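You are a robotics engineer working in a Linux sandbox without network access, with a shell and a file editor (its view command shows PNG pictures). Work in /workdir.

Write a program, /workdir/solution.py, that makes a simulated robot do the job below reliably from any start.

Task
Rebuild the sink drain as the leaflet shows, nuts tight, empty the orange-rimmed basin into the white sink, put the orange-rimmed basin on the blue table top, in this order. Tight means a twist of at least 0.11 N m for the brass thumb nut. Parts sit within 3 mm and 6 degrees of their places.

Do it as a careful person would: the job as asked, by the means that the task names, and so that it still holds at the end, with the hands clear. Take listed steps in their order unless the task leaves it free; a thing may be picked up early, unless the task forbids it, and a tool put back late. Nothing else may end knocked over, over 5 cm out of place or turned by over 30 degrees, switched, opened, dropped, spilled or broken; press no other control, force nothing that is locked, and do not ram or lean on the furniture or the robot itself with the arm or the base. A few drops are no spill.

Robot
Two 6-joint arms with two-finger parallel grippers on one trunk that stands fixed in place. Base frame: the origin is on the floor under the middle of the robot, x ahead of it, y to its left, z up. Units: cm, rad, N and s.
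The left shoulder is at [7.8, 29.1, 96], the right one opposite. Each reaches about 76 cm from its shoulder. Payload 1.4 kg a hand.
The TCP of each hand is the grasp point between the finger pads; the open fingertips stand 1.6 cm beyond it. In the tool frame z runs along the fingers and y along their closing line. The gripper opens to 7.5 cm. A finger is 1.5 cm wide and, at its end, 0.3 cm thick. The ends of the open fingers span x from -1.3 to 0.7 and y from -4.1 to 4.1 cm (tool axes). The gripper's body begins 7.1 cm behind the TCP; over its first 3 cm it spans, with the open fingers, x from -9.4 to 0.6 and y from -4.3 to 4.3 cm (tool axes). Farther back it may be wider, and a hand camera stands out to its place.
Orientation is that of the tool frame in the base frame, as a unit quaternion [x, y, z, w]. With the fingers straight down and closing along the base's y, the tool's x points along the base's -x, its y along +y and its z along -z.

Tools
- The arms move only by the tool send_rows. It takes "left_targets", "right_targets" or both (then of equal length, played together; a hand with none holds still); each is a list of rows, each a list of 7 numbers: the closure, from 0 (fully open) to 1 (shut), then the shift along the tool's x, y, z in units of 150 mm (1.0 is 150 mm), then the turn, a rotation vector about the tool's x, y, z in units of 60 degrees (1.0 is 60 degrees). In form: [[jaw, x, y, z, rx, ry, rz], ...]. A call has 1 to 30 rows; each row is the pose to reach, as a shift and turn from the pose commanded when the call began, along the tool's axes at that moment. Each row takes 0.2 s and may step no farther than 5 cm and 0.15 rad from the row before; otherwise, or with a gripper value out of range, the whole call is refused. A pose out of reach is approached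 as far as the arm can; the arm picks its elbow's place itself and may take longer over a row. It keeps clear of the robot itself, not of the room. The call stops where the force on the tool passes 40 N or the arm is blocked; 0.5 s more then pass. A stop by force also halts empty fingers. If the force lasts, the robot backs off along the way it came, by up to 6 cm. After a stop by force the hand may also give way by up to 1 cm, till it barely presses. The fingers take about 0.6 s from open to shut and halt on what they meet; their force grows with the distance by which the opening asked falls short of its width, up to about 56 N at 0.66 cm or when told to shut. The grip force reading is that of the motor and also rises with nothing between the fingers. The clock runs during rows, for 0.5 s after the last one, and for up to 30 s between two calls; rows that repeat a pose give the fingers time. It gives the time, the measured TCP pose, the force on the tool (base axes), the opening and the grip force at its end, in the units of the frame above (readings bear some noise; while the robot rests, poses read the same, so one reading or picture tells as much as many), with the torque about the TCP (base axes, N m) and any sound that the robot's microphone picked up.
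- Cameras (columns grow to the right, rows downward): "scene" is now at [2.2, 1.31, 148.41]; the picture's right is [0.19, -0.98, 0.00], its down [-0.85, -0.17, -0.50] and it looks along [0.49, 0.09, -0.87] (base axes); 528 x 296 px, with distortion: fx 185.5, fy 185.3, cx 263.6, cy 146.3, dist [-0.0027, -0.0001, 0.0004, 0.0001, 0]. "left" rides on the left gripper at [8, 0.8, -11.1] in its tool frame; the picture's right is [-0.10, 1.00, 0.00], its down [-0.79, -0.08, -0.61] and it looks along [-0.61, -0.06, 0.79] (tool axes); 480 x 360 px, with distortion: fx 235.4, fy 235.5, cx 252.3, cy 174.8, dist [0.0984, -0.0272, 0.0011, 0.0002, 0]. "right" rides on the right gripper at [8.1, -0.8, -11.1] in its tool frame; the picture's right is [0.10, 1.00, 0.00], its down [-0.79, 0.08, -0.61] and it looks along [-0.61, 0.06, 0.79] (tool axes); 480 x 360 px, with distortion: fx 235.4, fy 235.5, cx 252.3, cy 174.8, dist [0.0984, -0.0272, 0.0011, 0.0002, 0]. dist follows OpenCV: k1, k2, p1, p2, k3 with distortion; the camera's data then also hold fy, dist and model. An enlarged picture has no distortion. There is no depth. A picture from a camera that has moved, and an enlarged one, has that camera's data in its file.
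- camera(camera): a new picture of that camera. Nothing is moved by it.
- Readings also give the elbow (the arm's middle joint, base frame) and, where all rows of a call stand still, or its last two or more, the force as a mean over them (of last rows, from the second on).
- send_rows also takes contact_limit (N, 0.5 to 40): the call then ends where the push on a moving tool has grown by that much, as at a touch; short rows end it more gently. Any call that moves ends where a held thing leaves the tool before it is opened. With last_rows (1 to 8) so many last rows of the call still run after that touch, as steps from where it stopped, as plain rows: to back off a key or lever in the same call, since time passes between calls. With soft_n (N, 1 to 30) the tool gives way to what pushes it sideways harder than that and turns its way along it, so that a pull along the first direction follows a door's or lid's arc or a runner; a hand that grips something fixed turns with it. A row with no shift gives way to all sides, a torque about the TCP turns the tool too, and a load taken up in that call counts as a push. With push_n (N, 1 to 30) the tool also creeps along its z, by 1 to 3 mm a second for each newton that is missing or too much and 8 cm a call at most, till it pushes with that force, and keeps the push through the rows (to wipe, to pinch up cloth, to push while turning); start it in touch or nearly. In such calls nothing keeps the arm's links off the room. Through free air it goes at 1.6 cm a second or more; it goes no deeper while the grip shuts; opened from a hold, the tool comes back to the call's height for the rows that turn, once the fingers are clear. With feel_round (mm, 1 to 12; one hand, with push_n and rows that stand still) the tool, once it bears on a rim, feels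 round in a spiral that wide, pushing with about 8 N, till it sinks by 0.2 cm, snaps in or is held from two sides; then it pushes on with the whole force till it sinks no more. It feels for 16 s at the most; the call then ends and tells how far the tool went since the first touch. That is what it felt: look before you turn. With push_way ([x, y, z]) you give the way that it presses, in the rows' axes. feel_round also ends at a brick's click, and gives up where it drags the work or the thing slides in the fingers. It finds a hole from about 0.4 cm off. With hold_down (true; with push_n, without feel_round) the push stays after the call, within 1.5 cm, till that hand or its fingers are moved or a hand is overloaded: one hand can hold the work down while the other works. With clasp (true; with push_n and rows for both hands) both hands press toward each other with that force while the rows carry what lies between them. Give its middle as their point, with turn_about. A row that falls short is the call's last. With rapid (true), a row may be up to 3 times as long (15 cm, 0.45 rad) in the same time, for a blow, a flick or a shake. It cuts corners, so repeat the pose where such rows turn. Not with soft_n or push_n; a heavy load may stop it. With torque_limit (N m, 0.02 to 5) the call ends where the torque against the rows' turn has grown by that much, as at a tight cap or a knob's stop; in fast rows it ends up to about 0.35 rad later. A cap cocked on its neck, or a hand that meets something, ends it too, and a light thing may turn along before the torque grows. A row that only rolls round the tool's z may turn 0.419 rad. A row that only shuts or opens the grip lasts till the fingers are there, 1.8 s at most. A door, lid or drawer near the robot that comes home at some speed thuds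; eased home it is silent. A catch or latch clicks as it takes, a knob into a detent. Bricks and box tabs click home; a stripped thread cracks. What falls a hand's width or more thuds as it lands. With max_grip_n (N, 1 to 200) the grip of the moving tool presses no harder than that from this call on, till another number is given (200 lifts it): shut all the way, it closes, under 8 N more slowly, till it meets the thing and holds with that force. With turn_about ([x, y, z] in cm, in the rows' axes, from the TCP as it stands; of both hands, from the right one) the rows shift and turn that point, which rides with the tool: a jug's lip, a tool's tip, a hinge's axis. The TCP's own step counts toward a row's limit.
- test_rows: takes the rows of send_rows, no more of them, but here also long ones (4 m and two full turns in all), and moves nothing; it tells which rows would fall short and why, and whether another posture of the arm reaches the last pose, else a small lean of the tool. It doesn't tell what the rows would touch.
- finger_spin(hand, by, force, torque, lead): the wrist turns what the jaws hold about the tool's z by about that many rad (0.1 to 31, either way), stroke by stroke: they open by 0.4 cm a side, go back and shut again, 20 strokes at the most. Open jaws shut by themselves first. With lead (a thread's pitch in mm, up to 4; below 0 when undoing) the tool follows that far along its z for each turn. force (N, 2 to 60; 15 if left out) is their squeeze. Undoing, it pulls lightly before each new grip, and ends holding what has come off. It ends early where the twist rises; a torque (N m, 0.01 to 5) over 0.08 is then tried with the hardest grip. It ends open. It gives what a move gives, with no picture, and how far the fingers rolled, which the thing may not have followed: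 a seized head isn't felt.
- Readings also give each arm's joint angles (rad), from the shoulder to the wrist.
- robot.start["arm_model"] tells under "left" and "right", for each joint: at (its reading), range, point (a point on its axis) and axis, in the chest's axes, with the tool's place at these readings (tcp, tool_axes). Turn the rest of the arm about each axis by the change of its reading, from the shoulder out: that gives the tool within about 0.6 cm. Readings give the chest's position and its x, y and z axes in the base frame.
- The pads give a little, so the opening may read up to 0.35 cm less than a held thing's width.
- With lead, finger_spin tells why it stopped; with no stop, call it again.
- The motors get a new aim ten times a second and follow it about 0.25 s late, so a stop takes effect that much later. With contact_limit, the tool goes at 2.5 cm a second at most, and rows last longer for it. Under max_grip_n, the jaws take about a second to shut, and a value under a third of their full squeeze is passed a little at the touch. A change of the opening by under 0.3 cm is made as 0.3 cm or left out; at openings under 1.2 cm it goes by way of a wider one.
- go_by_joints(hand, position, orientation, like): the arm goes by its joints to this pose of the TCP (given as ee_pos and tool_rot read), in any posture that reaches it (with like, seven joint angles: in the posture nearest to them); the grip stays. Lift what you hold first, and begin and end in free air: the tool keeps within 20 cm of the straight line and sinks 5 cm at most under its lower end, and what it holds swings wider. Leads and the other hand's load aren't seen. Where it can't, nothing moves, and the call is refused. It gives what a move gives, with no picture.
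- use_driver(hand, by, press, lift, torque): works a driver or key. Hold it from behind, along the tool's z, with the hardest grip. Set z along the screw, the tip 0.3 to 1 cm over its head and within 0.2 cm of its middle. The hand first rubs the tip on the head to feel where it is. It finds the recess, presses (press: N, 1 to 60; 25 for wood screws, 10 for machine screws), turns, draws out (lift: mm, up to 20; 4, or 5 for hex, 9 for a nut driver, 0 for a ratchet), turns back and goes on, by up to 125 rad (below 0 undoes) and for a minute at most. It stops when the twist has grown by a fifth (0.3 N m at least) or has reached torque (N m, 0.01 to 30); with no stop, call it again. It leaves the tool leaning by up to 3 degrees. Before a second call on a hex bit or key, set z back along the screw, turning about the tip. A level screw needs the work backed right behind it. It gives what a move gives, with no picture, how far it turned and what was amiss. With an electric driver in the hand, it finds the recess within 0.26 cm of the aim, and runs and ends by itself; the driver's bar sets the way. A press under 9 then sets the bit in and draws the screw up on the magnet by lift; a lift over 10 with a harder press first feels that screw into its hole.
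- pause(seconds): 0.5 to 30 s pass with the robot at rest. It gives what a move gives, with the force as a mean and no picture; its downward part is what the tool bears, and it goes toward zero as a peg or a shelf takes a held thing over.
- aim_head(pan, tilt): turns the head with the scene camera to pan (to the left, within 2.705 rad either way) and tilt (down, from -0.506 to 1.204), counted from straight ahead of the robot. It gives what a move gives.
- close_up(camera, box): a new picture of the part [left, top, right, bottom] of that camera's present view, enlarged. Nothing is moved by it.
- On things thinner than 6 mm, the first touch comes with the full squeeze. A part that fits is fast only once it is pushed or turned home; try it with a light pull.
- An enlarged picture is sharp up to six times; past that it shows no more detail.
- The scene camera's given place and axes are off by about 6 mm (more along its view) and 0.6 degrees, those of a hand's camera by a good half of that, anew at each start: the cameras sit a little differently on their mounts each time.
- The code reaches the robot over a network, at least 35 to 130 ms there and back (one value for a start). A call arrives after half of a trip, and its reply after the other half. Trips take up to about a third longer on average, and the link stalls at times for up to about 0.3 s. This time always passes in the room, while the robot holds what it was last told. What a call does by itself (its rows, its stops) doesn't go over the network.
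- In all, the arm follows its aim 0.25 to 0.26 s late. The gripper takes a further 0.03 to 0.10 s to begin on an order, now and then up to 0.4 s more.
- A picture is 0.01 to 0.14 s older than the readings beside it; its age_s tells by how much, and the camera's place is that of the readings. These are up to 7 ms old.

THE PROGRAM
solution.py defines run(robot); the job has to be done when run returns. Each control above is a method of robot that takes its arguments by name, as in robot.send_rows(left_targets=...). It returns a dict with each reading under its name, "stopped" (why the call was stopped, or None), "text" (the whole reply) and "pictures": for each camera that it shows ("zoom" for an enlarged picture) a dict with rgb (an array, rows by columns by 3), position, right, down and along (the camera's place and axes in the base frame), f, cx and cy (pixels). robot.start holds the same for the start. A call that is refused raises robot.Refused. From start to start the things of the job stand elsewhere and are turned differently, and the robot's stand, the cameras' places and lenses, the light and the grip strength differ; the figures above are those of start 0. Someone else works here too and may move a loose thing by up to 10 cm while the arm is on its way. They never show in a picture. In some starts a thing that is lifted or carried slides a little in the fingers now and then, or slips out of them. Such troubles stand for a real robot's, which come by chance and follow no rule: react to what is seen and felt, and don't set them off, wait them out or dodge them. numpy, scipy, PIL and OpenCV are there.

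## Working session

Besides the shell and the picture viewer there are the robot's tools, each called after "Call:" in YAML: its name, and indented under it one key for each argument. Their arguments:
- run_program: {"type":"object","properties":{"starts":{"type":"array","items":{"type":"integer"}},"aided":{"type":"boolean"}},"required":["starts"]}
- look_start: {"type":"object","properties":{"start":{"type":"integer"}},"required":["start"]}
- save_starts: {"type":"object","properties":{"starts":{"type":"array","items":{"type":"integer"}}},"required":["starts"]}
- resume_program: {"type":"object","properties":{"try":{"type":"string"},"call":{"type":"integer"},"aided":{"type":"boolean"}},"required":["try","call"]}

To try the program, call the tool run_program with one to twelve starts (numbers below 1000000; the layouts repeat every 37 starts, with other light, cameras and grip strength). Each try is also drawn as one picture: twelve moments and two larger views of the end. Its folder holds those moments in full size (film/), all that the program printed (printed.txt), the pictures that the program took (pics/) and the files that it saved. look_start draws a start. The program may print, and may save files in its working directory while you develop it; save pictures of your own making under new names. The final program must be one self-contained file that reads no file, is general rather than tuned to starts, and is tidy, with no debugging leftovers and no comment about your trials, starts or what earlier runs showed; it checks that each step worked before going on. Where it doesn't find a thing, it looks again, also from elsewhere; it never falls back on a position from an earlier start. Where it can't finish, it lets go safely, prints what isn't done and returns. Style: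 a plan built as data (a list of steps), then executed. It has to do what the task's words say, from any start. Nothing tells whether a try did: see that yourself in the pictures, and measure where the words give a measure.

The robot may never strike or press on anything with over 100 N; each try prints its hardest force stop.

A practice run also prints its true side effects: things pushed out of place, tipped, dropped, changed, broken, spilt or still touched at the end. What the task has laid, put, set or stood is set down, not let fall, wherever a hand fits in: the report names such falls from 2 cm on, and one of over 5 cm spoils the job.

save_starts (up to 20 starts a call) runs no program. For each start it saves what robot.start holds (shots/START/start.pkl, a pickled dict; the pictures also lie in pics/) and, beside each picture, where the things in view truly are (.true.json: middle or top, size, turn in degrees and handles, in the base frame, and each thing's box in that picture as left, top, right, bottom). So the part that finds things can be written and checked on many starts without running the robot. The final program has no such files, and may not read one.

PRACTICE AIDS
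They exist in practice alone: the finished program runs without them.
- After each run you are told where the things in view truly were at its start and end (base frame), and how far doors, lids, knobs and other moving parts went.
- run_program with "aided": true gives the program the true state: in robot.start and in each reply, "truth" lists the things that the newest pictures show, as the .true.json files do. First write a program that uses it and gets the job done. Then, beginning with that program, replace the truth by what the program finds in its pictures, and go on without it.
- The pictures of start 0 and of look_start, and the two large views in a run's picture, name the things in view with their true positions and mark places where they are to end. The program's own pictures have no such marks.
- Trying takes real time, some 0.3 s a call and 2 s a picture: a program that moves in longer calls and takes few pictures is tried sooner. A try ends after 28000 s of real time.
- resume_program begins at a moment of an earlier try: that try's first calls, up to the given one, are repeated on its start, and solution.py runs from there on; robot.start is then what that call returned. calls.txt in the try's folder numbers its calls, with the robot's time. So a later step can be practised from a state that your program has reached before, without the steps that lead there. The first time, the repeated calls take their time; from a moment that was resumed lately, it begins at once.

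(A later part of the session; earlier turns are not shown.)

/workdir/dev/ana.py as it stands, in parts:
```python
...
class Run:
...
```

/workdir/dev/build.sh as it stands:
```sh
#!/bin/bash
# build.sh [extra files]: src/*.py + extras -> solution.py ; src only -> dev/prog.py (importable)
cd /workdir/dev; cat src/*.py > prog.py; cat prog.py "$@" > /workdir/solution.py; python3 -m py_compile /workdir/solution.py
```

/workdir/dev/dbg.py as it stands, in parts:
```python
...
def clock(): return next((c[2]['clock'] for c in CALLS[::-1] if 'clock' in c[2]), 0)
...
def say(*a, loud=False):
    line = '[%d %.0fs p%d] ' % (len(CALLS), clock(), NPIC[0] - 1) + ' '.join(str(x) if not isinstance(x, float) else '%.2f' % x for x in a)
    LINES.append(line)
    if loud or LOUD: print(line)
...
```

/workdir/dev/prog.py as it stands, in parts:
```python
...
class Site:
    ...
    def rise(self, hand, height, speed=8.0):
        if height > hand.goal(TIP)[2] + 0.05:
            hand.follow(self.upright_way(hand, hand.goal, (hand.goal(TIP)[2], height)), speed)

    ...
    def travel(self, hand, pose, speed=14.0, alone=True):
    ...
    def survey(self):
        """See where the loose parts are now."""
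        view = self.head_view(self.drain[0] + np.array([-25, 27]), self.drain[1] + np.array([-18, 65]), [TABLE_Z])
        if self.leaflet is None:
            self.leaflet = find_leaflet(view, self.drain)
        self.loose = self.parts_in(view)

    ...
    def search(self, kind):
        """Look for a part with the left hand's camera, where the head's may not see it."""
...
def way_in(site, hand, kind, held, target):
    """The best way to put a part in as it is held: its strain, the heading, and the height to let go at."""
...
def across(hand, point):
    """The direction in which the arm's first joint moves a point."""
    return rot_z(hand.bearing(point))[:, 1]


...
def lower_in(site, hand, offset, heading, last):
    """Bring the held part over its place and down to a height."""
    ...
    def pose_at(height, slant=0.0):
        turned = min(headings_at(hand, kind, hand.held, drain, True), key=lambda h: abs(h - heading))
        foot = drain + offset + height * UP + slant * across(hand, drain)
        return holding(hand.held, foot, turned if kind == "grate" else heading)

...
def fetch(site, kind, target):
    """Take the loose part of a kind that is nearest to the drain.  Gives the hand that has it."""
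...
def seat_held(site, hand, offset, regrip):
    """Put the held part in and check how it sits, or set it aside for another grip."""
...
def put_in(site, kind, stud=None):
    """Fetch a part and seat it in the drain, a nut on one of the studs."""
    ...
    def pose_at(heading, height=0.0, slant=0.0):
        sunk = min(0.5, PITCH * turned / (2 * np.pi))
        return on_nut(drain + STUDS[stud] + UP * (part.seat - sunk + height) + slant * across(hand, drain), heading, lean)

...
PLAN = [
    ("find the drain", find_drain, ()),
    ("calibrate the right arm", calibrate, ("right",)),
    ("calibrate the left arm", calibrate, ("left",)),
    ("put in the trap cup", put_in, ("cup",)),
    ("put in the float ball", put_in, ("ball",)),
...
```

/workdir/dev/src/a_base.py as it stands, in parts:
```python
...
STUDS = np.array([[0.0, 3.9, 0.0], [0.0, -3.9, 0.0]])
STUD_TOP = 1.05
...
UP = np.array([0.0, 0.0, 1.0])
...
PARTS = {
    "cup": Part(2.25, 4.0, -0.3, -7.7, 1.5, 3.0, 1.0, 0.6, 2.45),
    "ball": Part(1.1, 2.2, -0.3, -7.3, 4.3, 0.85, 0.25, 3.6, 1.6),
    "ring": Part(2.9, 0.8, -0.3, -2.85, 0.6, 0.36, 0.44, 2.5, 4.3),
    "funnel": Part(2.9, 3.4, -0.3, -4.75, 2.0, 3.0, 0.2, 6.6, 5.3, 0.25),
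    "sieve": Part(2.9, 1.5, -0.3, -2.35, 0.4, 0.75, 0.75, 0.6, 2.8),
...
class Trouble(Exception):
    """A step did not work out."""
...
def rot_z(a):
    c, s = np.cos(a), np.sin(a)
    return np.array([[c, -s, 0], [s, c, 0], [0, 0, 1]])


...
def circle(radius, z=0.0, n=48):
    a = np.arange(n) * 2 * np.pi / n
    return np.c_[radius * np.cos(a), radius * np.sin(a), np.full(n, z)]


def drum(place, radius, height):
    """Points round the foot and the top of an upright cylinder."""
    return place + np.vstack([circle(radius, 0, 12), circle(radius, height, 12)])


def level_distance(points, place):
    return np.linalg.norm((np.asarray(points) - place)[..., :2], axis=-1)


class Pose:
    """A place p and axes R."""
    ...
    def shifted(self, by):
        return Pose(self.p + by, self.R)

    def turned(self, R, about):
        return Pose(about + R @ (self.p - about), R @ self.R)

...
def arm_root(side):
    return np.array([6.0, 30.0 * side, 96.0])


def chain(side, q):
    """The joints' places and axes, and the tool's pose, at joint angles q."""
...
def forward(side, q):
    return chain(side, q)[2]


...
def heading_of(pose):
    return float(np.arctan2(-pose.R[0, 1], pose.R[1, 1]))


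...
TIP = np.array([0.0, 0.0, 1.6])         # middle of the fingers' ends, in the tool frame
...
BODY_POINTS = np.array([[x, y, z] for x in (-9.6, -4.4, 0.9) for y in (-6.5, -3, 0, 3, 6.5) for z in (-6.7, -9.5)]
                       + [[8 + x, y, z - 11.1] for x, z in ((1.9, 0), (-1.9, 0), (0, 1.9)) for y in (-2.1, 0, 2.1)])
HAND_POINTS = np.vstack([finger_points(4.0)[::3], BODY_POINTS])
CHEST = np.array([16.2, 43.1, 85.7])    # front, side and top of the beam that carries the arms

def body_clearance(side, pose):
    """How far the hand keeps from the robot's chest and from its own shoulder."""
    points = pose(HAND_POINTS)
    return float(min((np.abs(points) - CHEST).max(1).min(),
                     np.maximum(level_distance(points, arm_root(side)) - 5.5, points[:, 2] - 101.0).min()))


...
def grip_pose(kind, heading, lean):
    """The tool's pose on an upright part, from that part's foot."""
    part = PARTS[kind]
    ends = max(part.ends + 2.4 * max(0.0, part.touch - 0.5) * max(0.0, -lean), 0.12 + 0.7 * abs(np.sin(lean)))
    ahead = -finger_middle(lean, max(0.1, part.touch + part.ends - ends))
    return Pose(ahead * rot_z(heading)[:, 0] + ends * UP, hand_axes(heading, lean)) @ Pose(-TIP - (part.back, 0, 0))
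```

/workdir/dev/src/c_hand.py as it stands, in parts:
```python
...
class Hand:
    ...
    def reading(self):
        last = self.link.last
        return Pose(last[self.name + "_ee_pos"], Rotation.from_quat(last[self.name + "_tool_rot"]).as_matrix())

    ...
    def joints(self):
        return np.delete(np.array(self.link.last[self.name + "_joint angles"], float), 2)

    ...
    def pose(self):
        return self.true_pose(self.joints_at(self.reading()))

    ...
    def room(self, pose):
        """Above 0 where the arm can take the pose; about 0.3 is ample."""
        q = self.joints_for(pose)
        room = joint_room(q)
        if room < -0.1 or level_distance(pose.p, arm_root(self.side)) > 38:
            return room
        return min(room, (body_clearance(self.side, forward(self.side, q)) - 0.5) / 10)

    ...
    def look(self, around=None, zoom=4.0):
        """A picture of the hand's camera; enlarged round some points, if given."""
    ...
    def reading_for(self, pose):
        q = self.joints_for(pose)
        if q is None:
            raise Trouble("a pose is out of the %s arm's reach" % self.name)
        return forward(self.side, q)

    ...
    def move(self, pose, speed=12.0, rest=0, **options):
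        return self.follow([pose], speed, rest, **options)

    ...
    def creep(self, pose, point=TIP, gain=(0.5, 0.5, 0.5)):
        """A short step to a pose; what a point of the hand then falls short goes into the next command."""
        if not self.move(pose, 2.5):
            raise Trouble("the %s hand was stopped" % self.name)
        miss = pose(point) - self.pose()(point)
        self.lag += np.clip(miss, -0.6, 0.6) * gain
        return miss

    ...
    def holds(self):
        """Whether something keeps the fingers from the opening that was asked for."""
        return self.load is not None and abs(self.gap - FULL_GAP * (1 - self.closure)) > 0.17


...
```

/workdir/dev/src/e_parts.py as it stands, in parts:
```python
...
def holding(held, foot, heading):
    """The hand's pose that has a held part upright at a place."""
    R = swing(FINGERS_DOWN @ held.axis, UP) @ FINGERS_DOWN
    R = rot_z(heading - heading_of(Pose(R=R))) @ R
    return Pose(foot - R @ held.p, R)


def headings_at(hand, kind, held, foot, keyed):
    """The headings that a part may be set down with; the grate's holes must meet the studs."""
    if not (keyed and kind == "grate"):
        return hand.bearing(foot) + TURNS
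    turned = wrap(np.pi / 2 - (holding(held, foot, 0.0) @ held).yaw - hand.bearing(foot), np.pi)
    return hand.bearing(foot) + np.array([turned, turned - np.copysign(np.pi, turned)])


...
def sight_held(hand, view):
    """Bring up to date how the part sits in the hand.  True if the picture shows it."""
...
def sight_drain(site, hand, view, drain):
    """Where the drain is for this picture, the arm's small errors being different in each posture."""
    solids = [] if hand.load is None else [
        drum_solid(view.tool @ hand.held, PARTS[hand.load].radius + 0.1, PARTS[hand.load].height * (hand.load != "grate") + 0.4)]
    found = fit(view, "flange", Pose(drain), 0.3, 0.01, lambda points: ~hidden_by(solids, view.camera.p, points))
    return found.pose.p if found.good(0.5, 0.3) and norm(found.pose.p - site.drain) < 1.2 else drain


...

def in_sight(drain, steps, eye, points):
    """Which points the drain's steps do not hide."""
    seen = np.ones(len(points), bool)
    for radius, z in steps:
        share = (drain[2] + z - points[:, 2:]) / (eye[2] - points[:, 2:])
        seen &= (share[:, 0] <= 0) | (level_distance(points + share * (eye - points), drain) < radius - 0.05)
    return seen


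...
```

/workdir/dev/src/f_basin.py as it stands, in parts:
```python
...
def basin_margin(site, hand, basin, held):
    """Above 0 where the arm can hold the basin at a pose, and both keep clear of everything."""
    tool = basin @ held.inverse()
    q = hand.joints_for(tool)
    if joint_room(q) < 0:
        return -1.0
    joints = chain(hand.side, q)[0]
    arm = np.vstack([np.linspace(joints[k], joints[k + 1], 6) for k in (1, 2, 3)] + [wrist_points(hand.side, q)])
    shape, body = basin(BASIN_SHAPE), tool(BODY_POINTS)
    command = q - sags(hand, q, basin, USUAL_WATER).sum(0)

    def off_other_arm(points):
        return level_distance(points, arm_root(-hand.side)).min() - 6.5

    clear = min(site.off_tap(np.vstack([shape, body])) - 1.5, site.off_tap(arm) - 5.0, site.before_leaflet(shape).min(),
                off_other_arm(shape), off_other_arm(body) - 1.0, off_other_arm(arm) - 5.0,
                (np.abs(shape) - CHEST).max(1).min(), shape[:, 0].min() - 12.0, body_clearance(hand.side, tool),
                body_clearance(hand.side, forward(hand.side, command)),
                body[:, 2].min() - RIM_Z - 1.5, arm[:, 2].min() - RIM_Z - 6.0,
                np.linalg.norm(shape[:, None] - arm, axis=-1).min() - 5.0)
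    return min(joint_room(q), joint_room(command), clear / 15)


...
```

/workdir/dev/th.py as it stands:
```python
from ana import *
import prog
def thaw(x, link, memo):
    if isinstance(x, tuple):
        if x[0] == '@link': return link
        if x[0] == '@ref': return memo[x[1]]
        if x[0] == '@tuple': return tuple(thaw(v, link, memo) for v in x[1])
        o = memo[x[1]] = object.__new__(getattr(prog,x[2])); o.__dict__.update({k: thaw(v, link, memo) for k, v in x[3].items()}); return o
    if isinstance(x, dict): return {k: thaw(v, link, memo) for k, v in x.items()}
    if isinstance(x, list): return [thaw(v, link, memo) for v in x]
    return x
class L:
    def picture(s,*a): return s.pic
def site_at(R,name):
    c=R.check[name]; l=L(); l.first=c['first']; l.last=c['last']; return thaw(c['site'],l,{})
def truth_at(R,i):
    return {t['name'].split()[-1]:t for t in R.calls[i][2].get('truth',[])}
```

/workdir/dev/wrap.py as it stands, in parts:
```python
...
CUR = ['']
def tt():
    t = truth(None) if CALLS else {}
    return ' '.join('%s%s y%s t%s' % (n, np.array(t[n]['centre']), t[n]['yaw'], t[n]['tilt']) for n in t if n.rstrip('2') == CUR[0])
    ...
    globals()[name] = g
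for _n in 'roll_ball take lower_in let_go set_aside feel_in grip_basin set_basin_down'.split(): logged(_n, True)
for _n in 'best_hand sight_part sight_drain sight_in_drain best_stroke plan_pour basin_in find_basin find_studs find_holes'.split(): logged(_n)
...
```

```bash
cd /workdir/dev && cat > s7.py <<'E'
def feel_B(hand, pose_at, height, press=0.3, gain=0.5):
    foot = pose_at(0.0)(hand.held.p)
    for k in range(36):
        now = hand.pose()(hand.held.p)[2] - foot[2]
        if now < height - 0.3:
            say('FEELSTEPS', k); return True
        if not hand.holds():
            break
        twist = rot_z(0.05 * np.sin(0.55 * k) * (hand.load == "grate") * (k > 11))
        hand.creep(pose_at(min(now, height) - press).turned(twist, foot).shifted((0.15 + 0.012 * k) * rot_z(0.9 * k)[:, 0]),
                   hand.held.p, (gain, gain, 0.0))
    return False
def feel_C(hand, pose_at, height):
    for k, aside in enumerate(list(circle(0.28, n=6)[[3, 0, 4, 1, 2, 5]]) + list(circle(0.5, n=6)[[3, 0, 4, 1, 2, 5]])):
        hand.move(pose_at(height + 1.6).shifted(aside), 4.0)
        for up in (1.0, 0.6, 0.25):
            hand.creep(pose_at(height + up).shifted(aside), hand.held.p)
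        if hand.creep(pose_at(height - 0.5).shifted(aside), hand.held.p, 0.0)[2] > -0.25:
            say('FEELSTEPS', k); return True
    return False
_fa = feel_in
VARIANTS = {'A': _fa, 'B': feel_B, 'C': feel_C, 'D': lambda *a: feel_B(*a, press=0.18, gain=0.35)}
def bench(site, kind, stud):
    global feel_in
    offset = np.zeros(3) if stud is None else STUDS[stud]
    CUR[0] = kind; site.survey(); hand = fetch(site, kind, site.drain + offset)
    dice = np.random.default_rng(int(site.drain[0] * 100))
    for n in range(3 if kind == 'grate' else 2):
        fake = 0.38 * rot_z(dice.uniform(0, 7))[:, 0]
        for name in dice.permutation(list(VARIANTS)):
            res = []
            def feel_in(*a):
                t = clock(); r = VARIANTS[name](*a); res.append((r, round(clock() - t))); return r
            cost, heading, last = way_in(site, hand, kind, hand.held, site.drain + offset)
            try:
                lower_in(site, hand, offset + fake, heading, 0.45 if kind == 'nut' else 0.1); ok = True
                say('BENCH', kind, name, fake, res, ok, tt())
                site.rise(hand, hand.goal(TIP)[2] + 3.0, 3.0)
            except Trouble as t:
                say('BENCH', kind, name, fake, res, t, tt())
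            if not hand.holds(): raise Trouble('lost')
    feel_in = feel_B
    put_in(site, kind, stud) if hand.name == 'left' else seat_held(site, hand, offset, False)
PLAN[9] = ('bench grate', bench, ('grate', None)); PLAN[10] = ('bench nut', bench, ('nut', 0))
STEPS = [0, 1, 2, 9, 10]
E
./build.sh dbg.py wrap.py s7.py
```

```text
(no output)
```

Call:
run_program:
  starts: [8,3,4,14,15,17,18,19]
  aided: true

```text
start 8: the program ran to its end; ended at 639 s after 568 calls; force stops 0; side effects: none; picture: runs/044_start8/film.png
truly, at the start (base frame, cm): teal trap cup middle [39.6, 29.0, 76.0], turned -125.0 degrees; orange float ball middle [35.4, 18.0, 75.1], turned 4.0 degrees; black seal ring middle [26.7, 24.0, 74.4], turned 95.0 degrees; blue dip funnel middle [53.6, 18.7, 75.7], turned -1.0 degrees; yellow hair sieve middle [24.1, 42.1, 74.7], turned 6.0 degrees; cream drain grate middle [40.0, 43.8, 75.1], turned -134.0 degrees; brass thumb nut middle [47.2, 21.2, 74.7], turned 28.0 degrees; brass thumb nut middle [40.2, 23.4, 74.7], turned -88.0 degrees; orange-rimmed basin middle [41.0, -43.5, 79.8], turned -162.0 degrees; blue table top top [52.9, 0.0, 74.0], turned -90.0 degrees; grey ball rest middle [25.9, 33.0, 74.2], turned -90.0 degrees
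truly, at the end (base frame, cm): teal trap cup middle [39.6, 29.0, 76.0], turned -125.0 degrees; orange float ball middle [35.4, 18.0, 75.1], turned 4.0 degrees; black seal ring middle [26.7, 24.0, 74.4], turned 95.0 degrees; blue dip funnel middle [53.6, 18.7, 75.7], turned -1.0 degrees; yellow hair sieve middle [24.1, 42.1, 74.7], turned 6.0 degrees; cream drain grate middle [41.9, 0.0, 67.5], turned 90.0 degrees; brass thumb nut middle [41.9, 3.9, 68.0], turned 21.0 degrees; brass thumb nut middle [40.2, 23.4, 74.7], turned -88.0 degrees; orange-rimmed basin middle [41.0, -43.5, 79.8], turned -162.0 degrees; grey ball rest middle [25.9, 33.0, 74.2], turned -90.0 degrees
[568 639s p76] DONE

start 3: the program ran to its end; ended at 573 s after 541 calls; force stops 0; side effects: none; picture: runs/044_start3/film.png
truly, at the start (base frame, cm): teal trap cup middle [61.6, 38.9, 76.0], turned -179.0 degrees; orange float ball middle [43.9, 42.9, 75.1], turned -101.0 degrees; black seal ring middle [54.0, 30.4, 74.4], turned 64.0 degrees; blue dip funnel middle [24.5, 49.0, 75.7], turned 68.0 degrees; yellow hair sieve middle [41.6, 29.7, 74.7], turned -74.0 degrees; cream drain grate middle [59.8, 49.7, 75.1], turned -81.0 degrees; brass thumb nut middle [32.6, 47.4, 74.7], turned -66.0 degrees; brass thumb nut middle [49.5, 44.8, 74.7], turned 102.0 degrees; orange-rimmed basin middle [44.4, -35.7, 79.8], turned 111.0 degrees; blue table top top [57.9, 5.0, 74.0], turned -90.0 degrees; grey ball rest middle [30.9, 38.0, 74.2], turned -90.0 degrees
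truly, at the end (base frame, cm): teal trap cup middle [61.6, 38.9, 76.0], turned -179.0 degrees; orange float ball middle [43.9, 42.9, 75.1], turned -101.0 degrees; blue dip funnel middle [24.5, 49.0, 75.7], turned 68.0 degrees; yellow hair sieve middle [41.6, 29.7, 74.7], turned -74.0 degrees; cream drain grate middle [46.9, 5.0, 67.5], turned -90.0 degrees; brass thumb nut middle [32.6, 47.4, 74.7], turned -66.0 degrees; brass thumb nut middle [46.9, 8.9, 68.0], turned 62.0 degrees; orange-rimmed basin middle [44.4, -35.7, 79.8], turned 111.0 degrees; blue table top top [57.9, 5.0, 74.0], turned -90.0 degrees; grey ball rest middle [30.9, 38.0, 74.2], turned -90.0 degrees
[541 573s p72] DONE

start 4: the program ran to its end; ended at 760 s after 741 calls; force stops 0; side effects: none; picture: runs/044_start4/film.png
truly, at the start (base frame, cm): teal trap cup middle [56.4, 34.2, 76.0], turned 26.0 degrees; orange float ball middle [45.9, 13.2, 75.1], turned -75.0 degrees; black seal ring middle [46.3, 44.1, 74.4], turned -17.0 degrees; blue dip funnel middle [44.8, 26.6, 75.7], turned -74.0 degrees; yellow hair sieve middle [32.5, 15.2, 74.7], turned 176.0 degrees; cream drain grate middle [60.1, 22.5, 75.1], turned -142.0 degrees; brass thumb nut middle [47.2, 35.8, 74.7], turned -164.0 degrees; brass thumb nut middle [39.4, 17.9, 74.7], turned -144.0 degrees; orange-rimmed basin middle [55.3, -51.2, 79.8], turned 28.0 degrees; blue table top top [62.9, -10.0, 74.0], turned -90.0 degrees; grey ball rest middle [35.9, 23.0, 74.2], turned -90.0 degrees
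truly, at the end (base frame, cm): teal trap cup middle [56.4, 34.2, 76.0], turned 26.0 degrees; orange float ball middle [45.9, 13.2, 75.1], turned -75.0 degrees; black seal ring middle [46.3, 44.1, 74.4], turned -17.0 degrees; blue dip funnel middle [51.5, 27.9, 75.7], turned -75.0 degrees; yellow hair sieve middle [32.5, 15.2, 74.7], turned 176.0 degrees; cream drain grate middle [51.9, -10.1, 67.5], turned -88.0 degrees; brass thumb nut middle [47.2, 35.8, 74.7], turned -164.0 degrees; brass thumb nut middle [51.9, -6.1, 68.0], turned -162.0 degrees; orange-rimmed basin middle [55.3, -51.2, 79.8], turned 28.0 degrees; blue table top top [62.9, -10.0, 74.0], turned -90.0 degrees; grey ball rest middle [35.9, 23.0, 74.2], turned -90.0 degrees
[741 760s p72] DONE

start 14: the program ran to its end; ended at 810 s after 762 calls; force stops 0; side effects: none; picture: runs/044_start14/film.png
truly, at the start (base frame, cm): teal trap cup middle [42.6, 25.5, 76.0], turned -172.0 degrees; orange float ball middle [57.8, 50.6, 75.1], turned 179.0 degrees; black seal ring middle [28.1, 26.0, 74.4], turned -123.0 degrees; blue dip funnel middle [50.8, 24.5, 75.7], turned -5.0 degrees; yellow hair sieve middle [30.7, 50.3, 74.7], turned -159.0 degrees; cream drain grate middle [41.9, 36.2, 75.1], turned -23.0 degrees; brass thumb nut middle [35.1, 25.4, 74.7], turned 61.0 degrees; brass thumb nut middle [42.0, 52.8, 74.7], turned -114.0 degrees; orange-rimmed basin middle [53.6, -36.3, 79.8], turned 169.0 degrees; blue table top top [57.9, 0.0, 74.0], turned -90.0 degrees; grey ball rest middle [30.9, 33.0, 74.2], turned -90.0 degrees
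truly, at the end (base frame, cm): teal trap cup middle [42.6, 25.5, 76.0], turned -172.0 degrees; orange float ball middle [57.8, 50.6, 75.1], turned 179.0 degrees; black seal ring middle [28.1, 26.0, 74.4], turned -123.0 degrees; blue dip funnel middle [50.8, 24.5, 75.7], turned -5.0 degrees; yellow hair sieve middle [30.7, 50.3, 74.7], turned -159.0 degrees; cream drain grate middle [46.9, -0.1, 67.5], turned -90.0 degrees; brass thumb nut middle [46.9, 3.9, 68.0], turned 37.0 degrees; brass thumb nut middle [42.0, 52.8, 74.7], turned -114.0 degrees; orange-rimmed basin middle [53.6, -36.3, 79.8], turned 169.0 degrees; grey ball rest middle [30.9, 33.0, 74.2], turned -90.0 degrees
[762 810s p72] DONE

start 15: the program ran to its end; ended at 815 s after 837 calls; force stops 0; side effects: none; picture: runs/044_start15/film.png
truly, at the start (base frame, cm): teal trap cup middle [48.3, 17.0, 76.0], turned -161.0 degrees; orange float ball middle [29.2, 20.1, 75.1], turned -126.0 degrees; black seal ring middle [35.9, 27.4, 74.4], turned -65.0 degrees; blue dip funnel middle [57.2, 25.3, 75.7], turned 80.0 degrees; yellow hair sieve middle [48.2, 30.7, 74.7], turned 141.0 degrees; cream drain grate middle [30.6, 39.7, 75.1], turned -116.0 degrees; brass thumb nut middle [47.6, 23.7, 74.7], turned -132.0 degrees; brass thumb nut middle [42.2, 13.6, 74.7], turned 81.0 degrees; orange-rimmed basin middle [41.6, -46.2, 79.8], turned -156.0 degrees; blue table top top [52.9, -5.0, 74.0], turned -90.0 degrees; grey ball rest middle [25.9, 28.0, 74.2], turned -90.0 degrees
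truly, at the end (base frame, cm): teal trap cup middle [48.3, 17.0, 76.0], turned -161.0 degrees; orange float ball middle [29.2, 20.1, 75.1], turned -126.0 degrees; black seal ring middle [35.9, 27.4, 74.4], turned -65.0 degrees; yellow hair sieve middle [48.2, 30.7, 74.7], turned 141.0 degrees; cream drain grate middle [41.9, -5.1, 67.5], turned 90.0 degrees; brass thumb nut middle [47.6, 23.7, 74.7], turned -132.0 degrees; brass thumb nut middle [41.9, -1.1, 68.0], turned 149.0 degrees; orange-rimmed basin middle [41.6, -46.2, 79.8], turned -156.0 degrees; blue table top top [52.9, -5.0, 74.0], turned -90.0 degrees; grey ball rest middle [25.9, 28.0, 74.2], turned -90.0 degrees
[837 815s p72] DONE

start 17: the program ran to its end; ended at 713 s after 648 calls; force stops 0; side effects: none; picture: runs/044_start17/film.png
truly, at the start (base frame, cm): teal trap cup middle [39.5, 50.1, 76.0], turned 70.0 degrees; orange float ball middle [26.2, 3.9, 75.5], turned -119.0 degrees; black seal ring middle [30.2, 19.0, 74.4], turned 134.0 degrees; blue dip funnel middle [45.5, 19.9, 75.7], turned -81.0 degrees; yellow hair sieve middle [58.5, 16.5, 74.7], turned 14.0 degrees; cream drain grate middle [54.1, 40.6, 75.1], turned 153.0 degrees; brass thumb nut middle [50.8, 26.8, 74.7], turned -169.0 degrees; brass thumb nut middle [37.0, 13.5, 74.7], turned -174.0 degrees; orange-rimmed basin middle [48.8, -46.6, 79.8], turned -20.0 degrees; blue table top top [57.9, -5.0, 74.0], turned -90.0 degrees; grey ball rest middle [30.9, 28.0, 74.2], turned -90.0 degrees
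truly, at the end (base frame, cm): teal trap cup middle [39.5, 50.1, 76.0], turned 70.0 degrees; orange float ball middle [26.2, 3.9, 75.5], turned -119.0 degrees; black seal ring middle [30.2, 19.0, 74.4], turned 134.0 degrees; blue dip funnel middle [45.5, 19.9, 75.7], turned -81.0 degrees; yellow hair sieve middle [58.5, 16.5, 74.7], turned 14.0 degrees; cream drain grate middle [46.9, -5.0, 67.5], turned 91.0 degrees; brass thumb nut middle [50.8, 26.8, 74.7], turned -169.0 degrees; brass thumb nut middle [46.9, -1.1, 68.0], turned 126.0 degrees; orange-rimmed basin middle [48.8, -46.6, 79.8], turned -20.0 degrees; blue table top top [57.9, -5.0, 74.0], turned -90.0 degrees; grey ball rest middle [30.9, 28.0, 74.2], turned -90.0 degrees; drain leaflet middle [77.9, 26.2, 87.3], turned -82.0 degrees
truly, parts that move: long wall tap lever turns from 0 (shut) to 80 (open) degrees: 0 at the start, 0 to 0 on the way, 0 at the end
[648 713s p76] DONE

start 18: the program ran to its end; ended at 572 s after 531 calls; force stops 0; side effects: none; picture: runs/044_start18/film.png
truly, at the start (base frame, cm): teal trap cup middle [33.6, 33.3, 76.0], turned 158.0 degrees; orange float ball middle [25.0, 48.6, 75.1], turned 151.0 degrees; black seal ring middle [48.1, 29.6, 74.4], turned 41.0 degrees; blue dip funnel middle [37.4, 49.8, 75.7], turned 16.0 degrees; yellow hair sieve middle [33.8, 41.2, 74.7], turned 97.0 degrees; cream drain grate middle [52.4, 44.2, 75.1], turned 15.0 degrees; brass thumb nut middle [20.9, 37.7, 74.7], turned 103.0 degrees; brass thumb nut middle [40.7, 36.3, 74.7], turned -129.0 degrees; orange-rimmed basin middle [39.5, -34.0, 79.8], turned -17.0 degrees; blue table top top [52.9, 5.0, 74.0], turned -90.0 degrees; grey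 ball rest middle [25.9, 38.0, 74.2], turned -90.0 degrees
truly, at the end (base frame, cm): teal trap cup middle [33.6, 33.3, 76.0], turned 158.0 degrees; orange float ball middle [25.0, 48.6, 75.1], turned 151.0 degrees; black seal ring middle [48.1, 29.6, 74.4], turned 41.0 degrees; blue dip funnel middle [37.4, 49.8, 75.7], turned 16.0 degrees; yellow hair sieve middle [33.8, 41.2, 74.7], turned 97.0 degrees; cream drain grate middle [41.9, 5.1, 67.5], turned -90.0 degrees; brass thumb nut middle [41.9, 8.9, 68.0], turned -165.0 degrees; orange-rimmed basin middle [39.5, -34.0, 79.8], turned -17.0 degrees; grey ball rest middle [25.9, 38.0, 74.2], turned -90.0 degrees
[531 572s p72] DONE

start 19: the program ran to its end; ended at 476 s after 380 calls; force stops 0; side effects: none; picture: runs/044_start19/film.png
truly, at the start (base frame, cm): teal trap cup middle [24.3, 34.7, 76.0], turned 168.0 degrees; orange float ball middle [34.0, 28.9, 75.1], turned 121.0 degrees; black seal ring middle [23.6, 14.4, 74.4], turned -109.0 degrees; blue dip funnel middle [33.7, 11.1, 75.7], turned -25.0 degrees; yellow hair sieve middle [47.5, 17.4, 74.7], turned -174.0 degrees; cream drain grate middle [48.3, 38.4, 75.1], turned -144.0 degrees; brass thumb nut middle [29.6, 40.9, 74.7], turned -169.0 degrees; brass thumb nut middle [21.3, 8.4, 74.7], turned -79.0 degrees; orange-rimmed basin middle [44.2, -48.0, 79.8], turned -124.0 degrees; blue table top top [52.9, -10.0, 74.0], turned -90.0 degrees; grey ball rest middle [25.9, 23.0, 74.2], turned -90.0 degrees
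truly, at the end (base frame, cm): teal trap cup middle [24.3, 34.7, 76.0], turned 168.0 degrees; orange float ball middle [34.0, 28.9, 75.1], turned 121.0 degrees; black seal ring middle [23.6, 14.4, 74.4], turned -109.0 degrees; blue dip funnel middle [33.7, 11.1, 75.7], turned -25.0 degrees; yellow hair sieve middle [47.5, 17.4, 74.7], turned -174.0 degrees; cream drain grate middle [42.0, -10.0, 67.5], turned 90.0 degrees; brass thumb nut middle [29.6, 40.9, 74.7], turned -169.0 degrees; brass thumb nut middle [21.3, 8.4, 74.7], turned -79.0 degrees; orange-rimmed basin middle [44.2, -48.0, 79.8], turned -124.0 degrees; blue table top top [52.9, -10.0, 74.0], turned -90.0 degrees; grey ball rest middle [25.9, 23.0, 74.2], turned -90.0 degrees
[378 468s p50] FAILED bench nut the right arm did not get where it should
```

```bash
cd /workdir; python3 - <<'E'
import glob,re,collections
S=collections.defaultdict(list)
for f in sorted(glob.glob('runs/044_*/lines.txt')):
    for l in open(f):
        m=re.search(r'BENCH (\w+) (\w) \[[^\]]*\] \[(.*?)\] (True|the)',l)
        if m: S[m.group(1),m.group(2)].append((m.group(4)=='True',[int(x) for x in re.findall(r', (\d+)\)',m.group(3))]))
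for k in sorted(S):
    v=[x for x in S[k] if x[1]]; print(k,'n',len(S[k]),'felt',len(v),'ok',sum(x[0] for x in v),'t',sorted(sum(x[1]) for x in v if x[0]))
E
grep -v "fit#" runs/044_start19/lines.txt | awk '/===== bench nut/,0' | cut -c1-330 | head -20
```

```text
('grate', 'A') n 24 felt 18 ok 5 t [6, 6, 6, 23, 23]
('grate', 'B') n 24 felt 21 ok 18 t [1, 2, 4, 4, 5, 6, 6, 6, 8, 12, 16, 17, 17, 18, 18, 20, 23, 27]
('grate', 'C') n 24 felt 17 ok 16 t [5, 5, 5, 5, 5, 5, 5, 20, 29, 36, 46, 48, 50, 50, 51, 51]
('grate', 'D') n 24 felt 18 ok 12 t [6, 12, 15, 17, 17, 17, 18, 19, 19, 20, 21, 22]
('nut', 'A') n 14 felt 11 ok 7 t [3, 8, 8, 8, 11, 11, 11]
('nut', 'B') n 14 felt 11 ok 6 t [3, 6, 10, 16, 17, 26]
('nut', 'C') n 14 felt 12 ok 11 t [5, 10, 10, 15, 20, 24, 35, 39, 46, 55, 56]
('nut', 'D') n 14 felt 13 ok 5 t [2, 10, 12, 17, 23]
[371 445s p49] ===== bench nut
[374 453s p50] survey sieve[47.6 18.3] funnel[33.9 11.9] cup[23.8 35.6] ring[23.3 15.1] ball[33.9 29.9] nut[21.2  9. ] nut[29.3 42. ] nut[29.6 40.9 74.7] y-169.0 t0 nut2[21.3  8.4 74.7] y-79.0 t0
[374 453s p50] > take  nut 5 [42.1  -5.58 67.  ]
[374 453s p50] < best_hand  nut P[21.18  9.   74.  ] t0.00 [42.1  -5.58 67.  ] = (R (0.69 1.80 0.30))  nut[29.6 40.9 74.7] y-169.0 t0 nut2[21.3  8.4 74.7] y-79.0 t0
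[376 466s p50]   >> send_rows right hand out of reach, approached as far as the arm can: row 20 (row 20: the arm would meet the robot's body; short by 1.2 cm and 0.0 rad)
[377 467s p50]   >> send_rows right hand out of reach, approached as far as the arm can: row 1 (row 1: the arm would meet the robot's body; short by 1.4 cm and 0.0 rad)
[378 468s p50]   >> send_rows right hand out of reach, approached as far as the arm can: row 1 (row 1: the arm would meet the robot's body; short by 1.2 cm and 0.0 rad)
[378 468s p50] TROUBLE the right arm did not get where it should nut[29.6 40.9 74.7] y-169.0 t0 nut2[21.3  8.4 74.7] y-79.0 t0
[378 468s p50] FAILED bench nut the right arm did not get where it should
[378 468s p50] > set_basin_down 
[378 468s p50] < set_basin_down = None  nut[29.6 40.9 74.7] y-169.0 t0 nut2[21.3  8.4 74.7] y-79.0 t0
```

```bash
cd /workdir/dev && ./build.sh; cat > q.py <<'E'
from th import *
R=Run('44.19'); s=site_at(R,'10'); h=s.hands['right']
for c in (374,375,376,377):
    ctl,a,rep=R.calls[c]; s.link.last=rep
    if 'right_ee_pos' not in rep: continue
    P=h.reading(); q=h.joints(); pts=chain(-1,q)[0]
    print(c,ctl,len(a.get('right_targets',[])),'read',P.p,'true',h.pose().p,'head %.2f'%heading_of(P),'axis',P.axis,'q',q,'bodycl %.2f'%body_clearance(-1,P),'gap',h.gap)
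    print('   joints',pts[2:5].round(1).tolist(), 'body x min', P(BODY_POINTS)[np.argsort(P(BODY_POINTS)[:,0])[:3]].round(1).tolist())
place=Pose([21.18,9.,74]); g=place@grip_pose('nut',1.8,0.3); print('grip room',h.room(g),body_clearance(-1,h.reading_for(g)),h.reading_for(g).p)
g=g.shifted(across(h,place.p)+UP*4.0); print('hover',body_clearance(-1,h.reading_for(g)),h.reading_for(g).p)
E
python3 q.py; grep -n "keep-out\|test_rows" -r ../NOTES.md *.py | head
```

```text
374 send_rows 30 read [35.71 -7.28 84.17] true [35.74 -6.44 84.69] head 1.15 axis [ 0.03  0.22 -0.98] q [ 0.64  0.5   1.75  0.74  1.41 -0.49] bodycl 12.97 gap 3.23
   joints [[17.7, -21.3, 119.2], [36.2, -7.8, 108.7], [37.1, -7.1, 101.4]] body x min [[29.2, -7.5, 93.7], [29.2, -6.9, 91.0], [29.4, -17.6, 93.0]]
375 send_rows 20 read [20.66  7.88 80.91] true [20.38  8.95 81.48] head 1.83 axis [-0.1   0.27 -0.96] q [ 1.19  0.6   1.72  0.6   1.38 -0.62] bodycl 0.07 gap 3.23
   joints [[12.4, -14.3, 117.8], [20.6, 6.0, 105.3], [21.2, 7.5, 98.1]] body x min [[12.7, 13.3, 90.2], [13.0, 12.6, 92.9], [14.0, 8.5, 88.8]]
376 send_rows 1 read [20.64  7.85 80.85] true [20.36  8.92 81.42] head 1.83 axis [-0.1   0.27 -0.96] q [ 1.19  0.6   1.73  0.59  1.38 -0.62] bodycl 0.02 gap 3.23
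   joints [[12.4, -14.3, 117.8], [20.6, 6.0, 105.2], [21.2, 7.5, 98.0]] body x min [[12.7, 13.3, 90.2], [13.0, 12.5, 92.9], [14.0, 8.5, 88.7]]
377 send_rows 1 read [20.64  7.85 80.84] true [20.36  8.92 81.41] head 1.83 axis [-0.1   0.27 -0.96] q [ 1.19  0.6   1.73  0.59  1.38 -0.62] bodycl 0.02 gap 3.23
   joints [[12.4, -14.3, 117.8], [20.6, 6.0, 105.2], [21.2, 7.5, 98.0]] body x min [[12.7, 13.3, 90.2], [13.0, 12.5, 92.8], [14.0, 8.5, 88.7]]
grip room 0.6906827005389158 -1.3083732825044319 [21.53  7.55 75.56]
hover 0.003726357995454066 [20.62  7.9  79.56]
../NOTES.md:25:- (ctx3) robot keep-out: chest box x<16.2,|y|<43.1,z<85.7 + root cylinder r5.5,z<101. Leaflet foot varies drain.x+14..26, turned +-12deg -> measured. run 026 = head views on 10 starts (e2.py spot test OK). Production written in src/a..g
t12.py:15:            r=robot.test_rows(left_targets=rows); out.append((b,rel,lean,z,roll,[pack(p) for p in P],r['text']))
```

```bash
cd /workdir/dev && python3 - <<'E'
def sub(f,a,b,n=1):
    s=open(f).read(); assert s.count(a)>=1,(f,a); open(f,'w').write(s.replace(a,b) if n==0 else s.replace(a,b,n))
sub('src/c_hand.py','if room < -0.1 or level_distance(pose.p, arm_root(self.side)) > 38:','if room < -0.1 or pose.p[0] > 38:')
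sub('src/c_hand.py','body_clearance(self.side, forward(self.side, q))','body_clearance(forward(self.side, q))')
sub('src/a_base.py','''def body_clearance(side, pose):
    """How far the hand keeps from the robot's chest and from its own shoulder."""
    points = pose(HAND_POINTS)
    return float(min((np.abs(points) - CHEST).max(1).min(),
                     np.maximum(level_distance(points, arm_root(side)) - 5.5, points[:, 2] - 101.0).min()))''',
'''def body_clearance(pose):
    """How far the hand keeps from the robot's chest and shoulders."""
    points = pose(HAND_POINTS)
    shoulder = arm_root(np.sign(pose.p[1]))
    return float(min((np.abs(points) - CHEST).max(1).min(),
                     np.maximum(level_distance(points, shoulder) - 5.5, points[:, 2] - 101.0).min()))''')
sub('src/f_basin.py','body_clearance(hand.side, tool)','body_clearance(tool)')
sub('src/f_basin.py','body_clearance(hand.side, forward(hand.side, command))','body_clearance(forward(hand.side, command))')
f='src/e_parts.py'
s=open(f).read(); i=s.index('def feel_in'); j=s.index('def in_sight')
s=s[:i]+'''# where a part that is caught on its way in is tried next: shifts from its place
ASIDES = np.vstack([np.zeros(3), circle(0.27, n=6)[[3, 0, 4, 1, 2, 5]], circle(0.5, n=8)[[4, 0, 6, 2, 5, 1, 3, 7]]])


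def lower_to(hand, pose_at, height, last):
    """Lower the held part from one height to another.  Gives the height at which it is caught before that, or None."""
    kind = hand.load
    while height > last + 0.01:
        height = max(last, height - (0.5 if height > PARTS[kind].entry - 0.4 else 1.0))
        miss = hand.creep(pose_at(height), hand.held.p, (0.5, 0.5, 0.3))
        if not hand.holds():
            raise Trouble("the %s slipped out of the fingers" % kind)
        if miss[2] < -0.45:
            return height - miss[2] if height - miss[2] > last + 0.6 or kind == "nut" else None
    return None


def lower_in(site, hand, offset, heading, last):
    """Bring the held part over its place and down to a height; where it is caught, lift it and try a little aside."""
    kind, part, drain, aside = hand.load, PARTS[hand.load], site.drain, ASIDES[0]

    def pose_at(height, slant=0.0):
        turned = min(headings_at(hand, kind, hand.held, drain, True), key=lambda h: abs(h - heading))
        foot = drain + offset + aside + height * UP + slant * across(hand, drain)
        return holding(hand.held, foot, turned if kind == "grate" else heading)

    start, seen = max(part.entry, STUD_TOP - 0.6), False
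    site.travel(hand, pose_at(start + 3.0, 1.0))
    for height, slant in ((2.3, 0.75), (1.7, 0.55), (1.2, 0.35), (0.8, 0.18), (0.45, 0.0)):
        hand.creep(pose_at(start + height, slant), hand.held.p)
        if height in (1.7, 0.8):
            view = hand.look(np.vstack([drum(drain, 6.0, 0.0), drum(drain + offset + UP * (start + height), part.radius, part.height)]))
            seen |= sight_held(hand, view)
            drain = sight_drain(site, hand, view, drain)
    if not seen:
        raise Trouble("the %s is not seen in the fingers" % kind)
    caught = lower_to(hand, pose_at, start + 0.45, last)
    for aside in ASIDES[1:]:
        if caught is None:
            break
        hand.move(pose_at(caught + 1.6), 4.0)
        for height in (1.0, 0.6, 0.25):
            hand.creep(pose_at(caught + height), hand.held.p)
        caught = lower_to(hand, pose_at, caught + 0.25, last)
    if caught is not None:
        site.rise(hand, pose_at(start + 2.0)(TIP)[2])
        raise Trouble("the %s does not go in" % kind)
    if kind == "ball":
        for gain in (0.6, 0.6, 0.0):
            hand.creep(pose_at(last), hand.held.p, (gain, gain, 0.0))


'''+s[j:]
open(f,'w').write(s)
sub('wrap.py','set_aside feel_in grip_basin','set_aside lower_to grip_basin')
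E
./build.sh; (python3 g12.py 0 1 2 3 4 5 6 7 8 9 > /tmp/o1 &  python3 g12.py 10 11 12 13 14 15 16 17 18 19 > /tmp/o2; wait); cat /tmp/o1 /tmp/o2 | grep "c[0-9]\|NONE"
```

```text
4 [ 51.9 -10. ] 8 cup(56,34) l c1.4 h0.1 l0.60 show6.8
5 [ 46.9 -10. ] 8 ball(27,6) r c1.0 h1.2 l0.30 show7.9
6 [41.9  0. ] 8 ball(24,38) l c1.1 h1.0 l0.00 show7.9
9 [ 36.9 -10. ] 8 cup(21,33) l c19.2 h-0.4 l-0.05 show-3.2 | ball(20,12) r c2.0 h2.8 l0.70 show7.9
11 [ 41.9 -10. ] 8 ball(21,16) r c3.2 h2.8 l0.60 show7.9 | nut(23,32) l c2.4 h0.9 l-0.25 show8.1
15 [41.9 -5. ] 8 nut(42,14) l c1.1 h-1.6 l0.30 show8.1
16 [ 51.9 -10. ] 7 cup(46,28) l c1.4 h-0.1 l0.60 show6.8 | nut(32,8) r c1.1 h1.6 l0.35 show8.1
17 [46.9 -5. ] 8 ball(26,4) r c1.2 h1.6 l0.35 show7.9 | nut(37,14) r c1.1 h1.6 l0.30 show8.1
18 [41.9  5. ] 8 nut(21,38) l c2.3 h0.5 l-0.25 show3.4
19 [ 41.9 -10. ] 8 cup(24,35) l c1.0 h1.7 l0.35 show6.8 | ring(24,14) r c1.4 h2.8 l0.60 show6.1 | nut(21,8) r c3.4 h2.6 l0.70 show8.1
```

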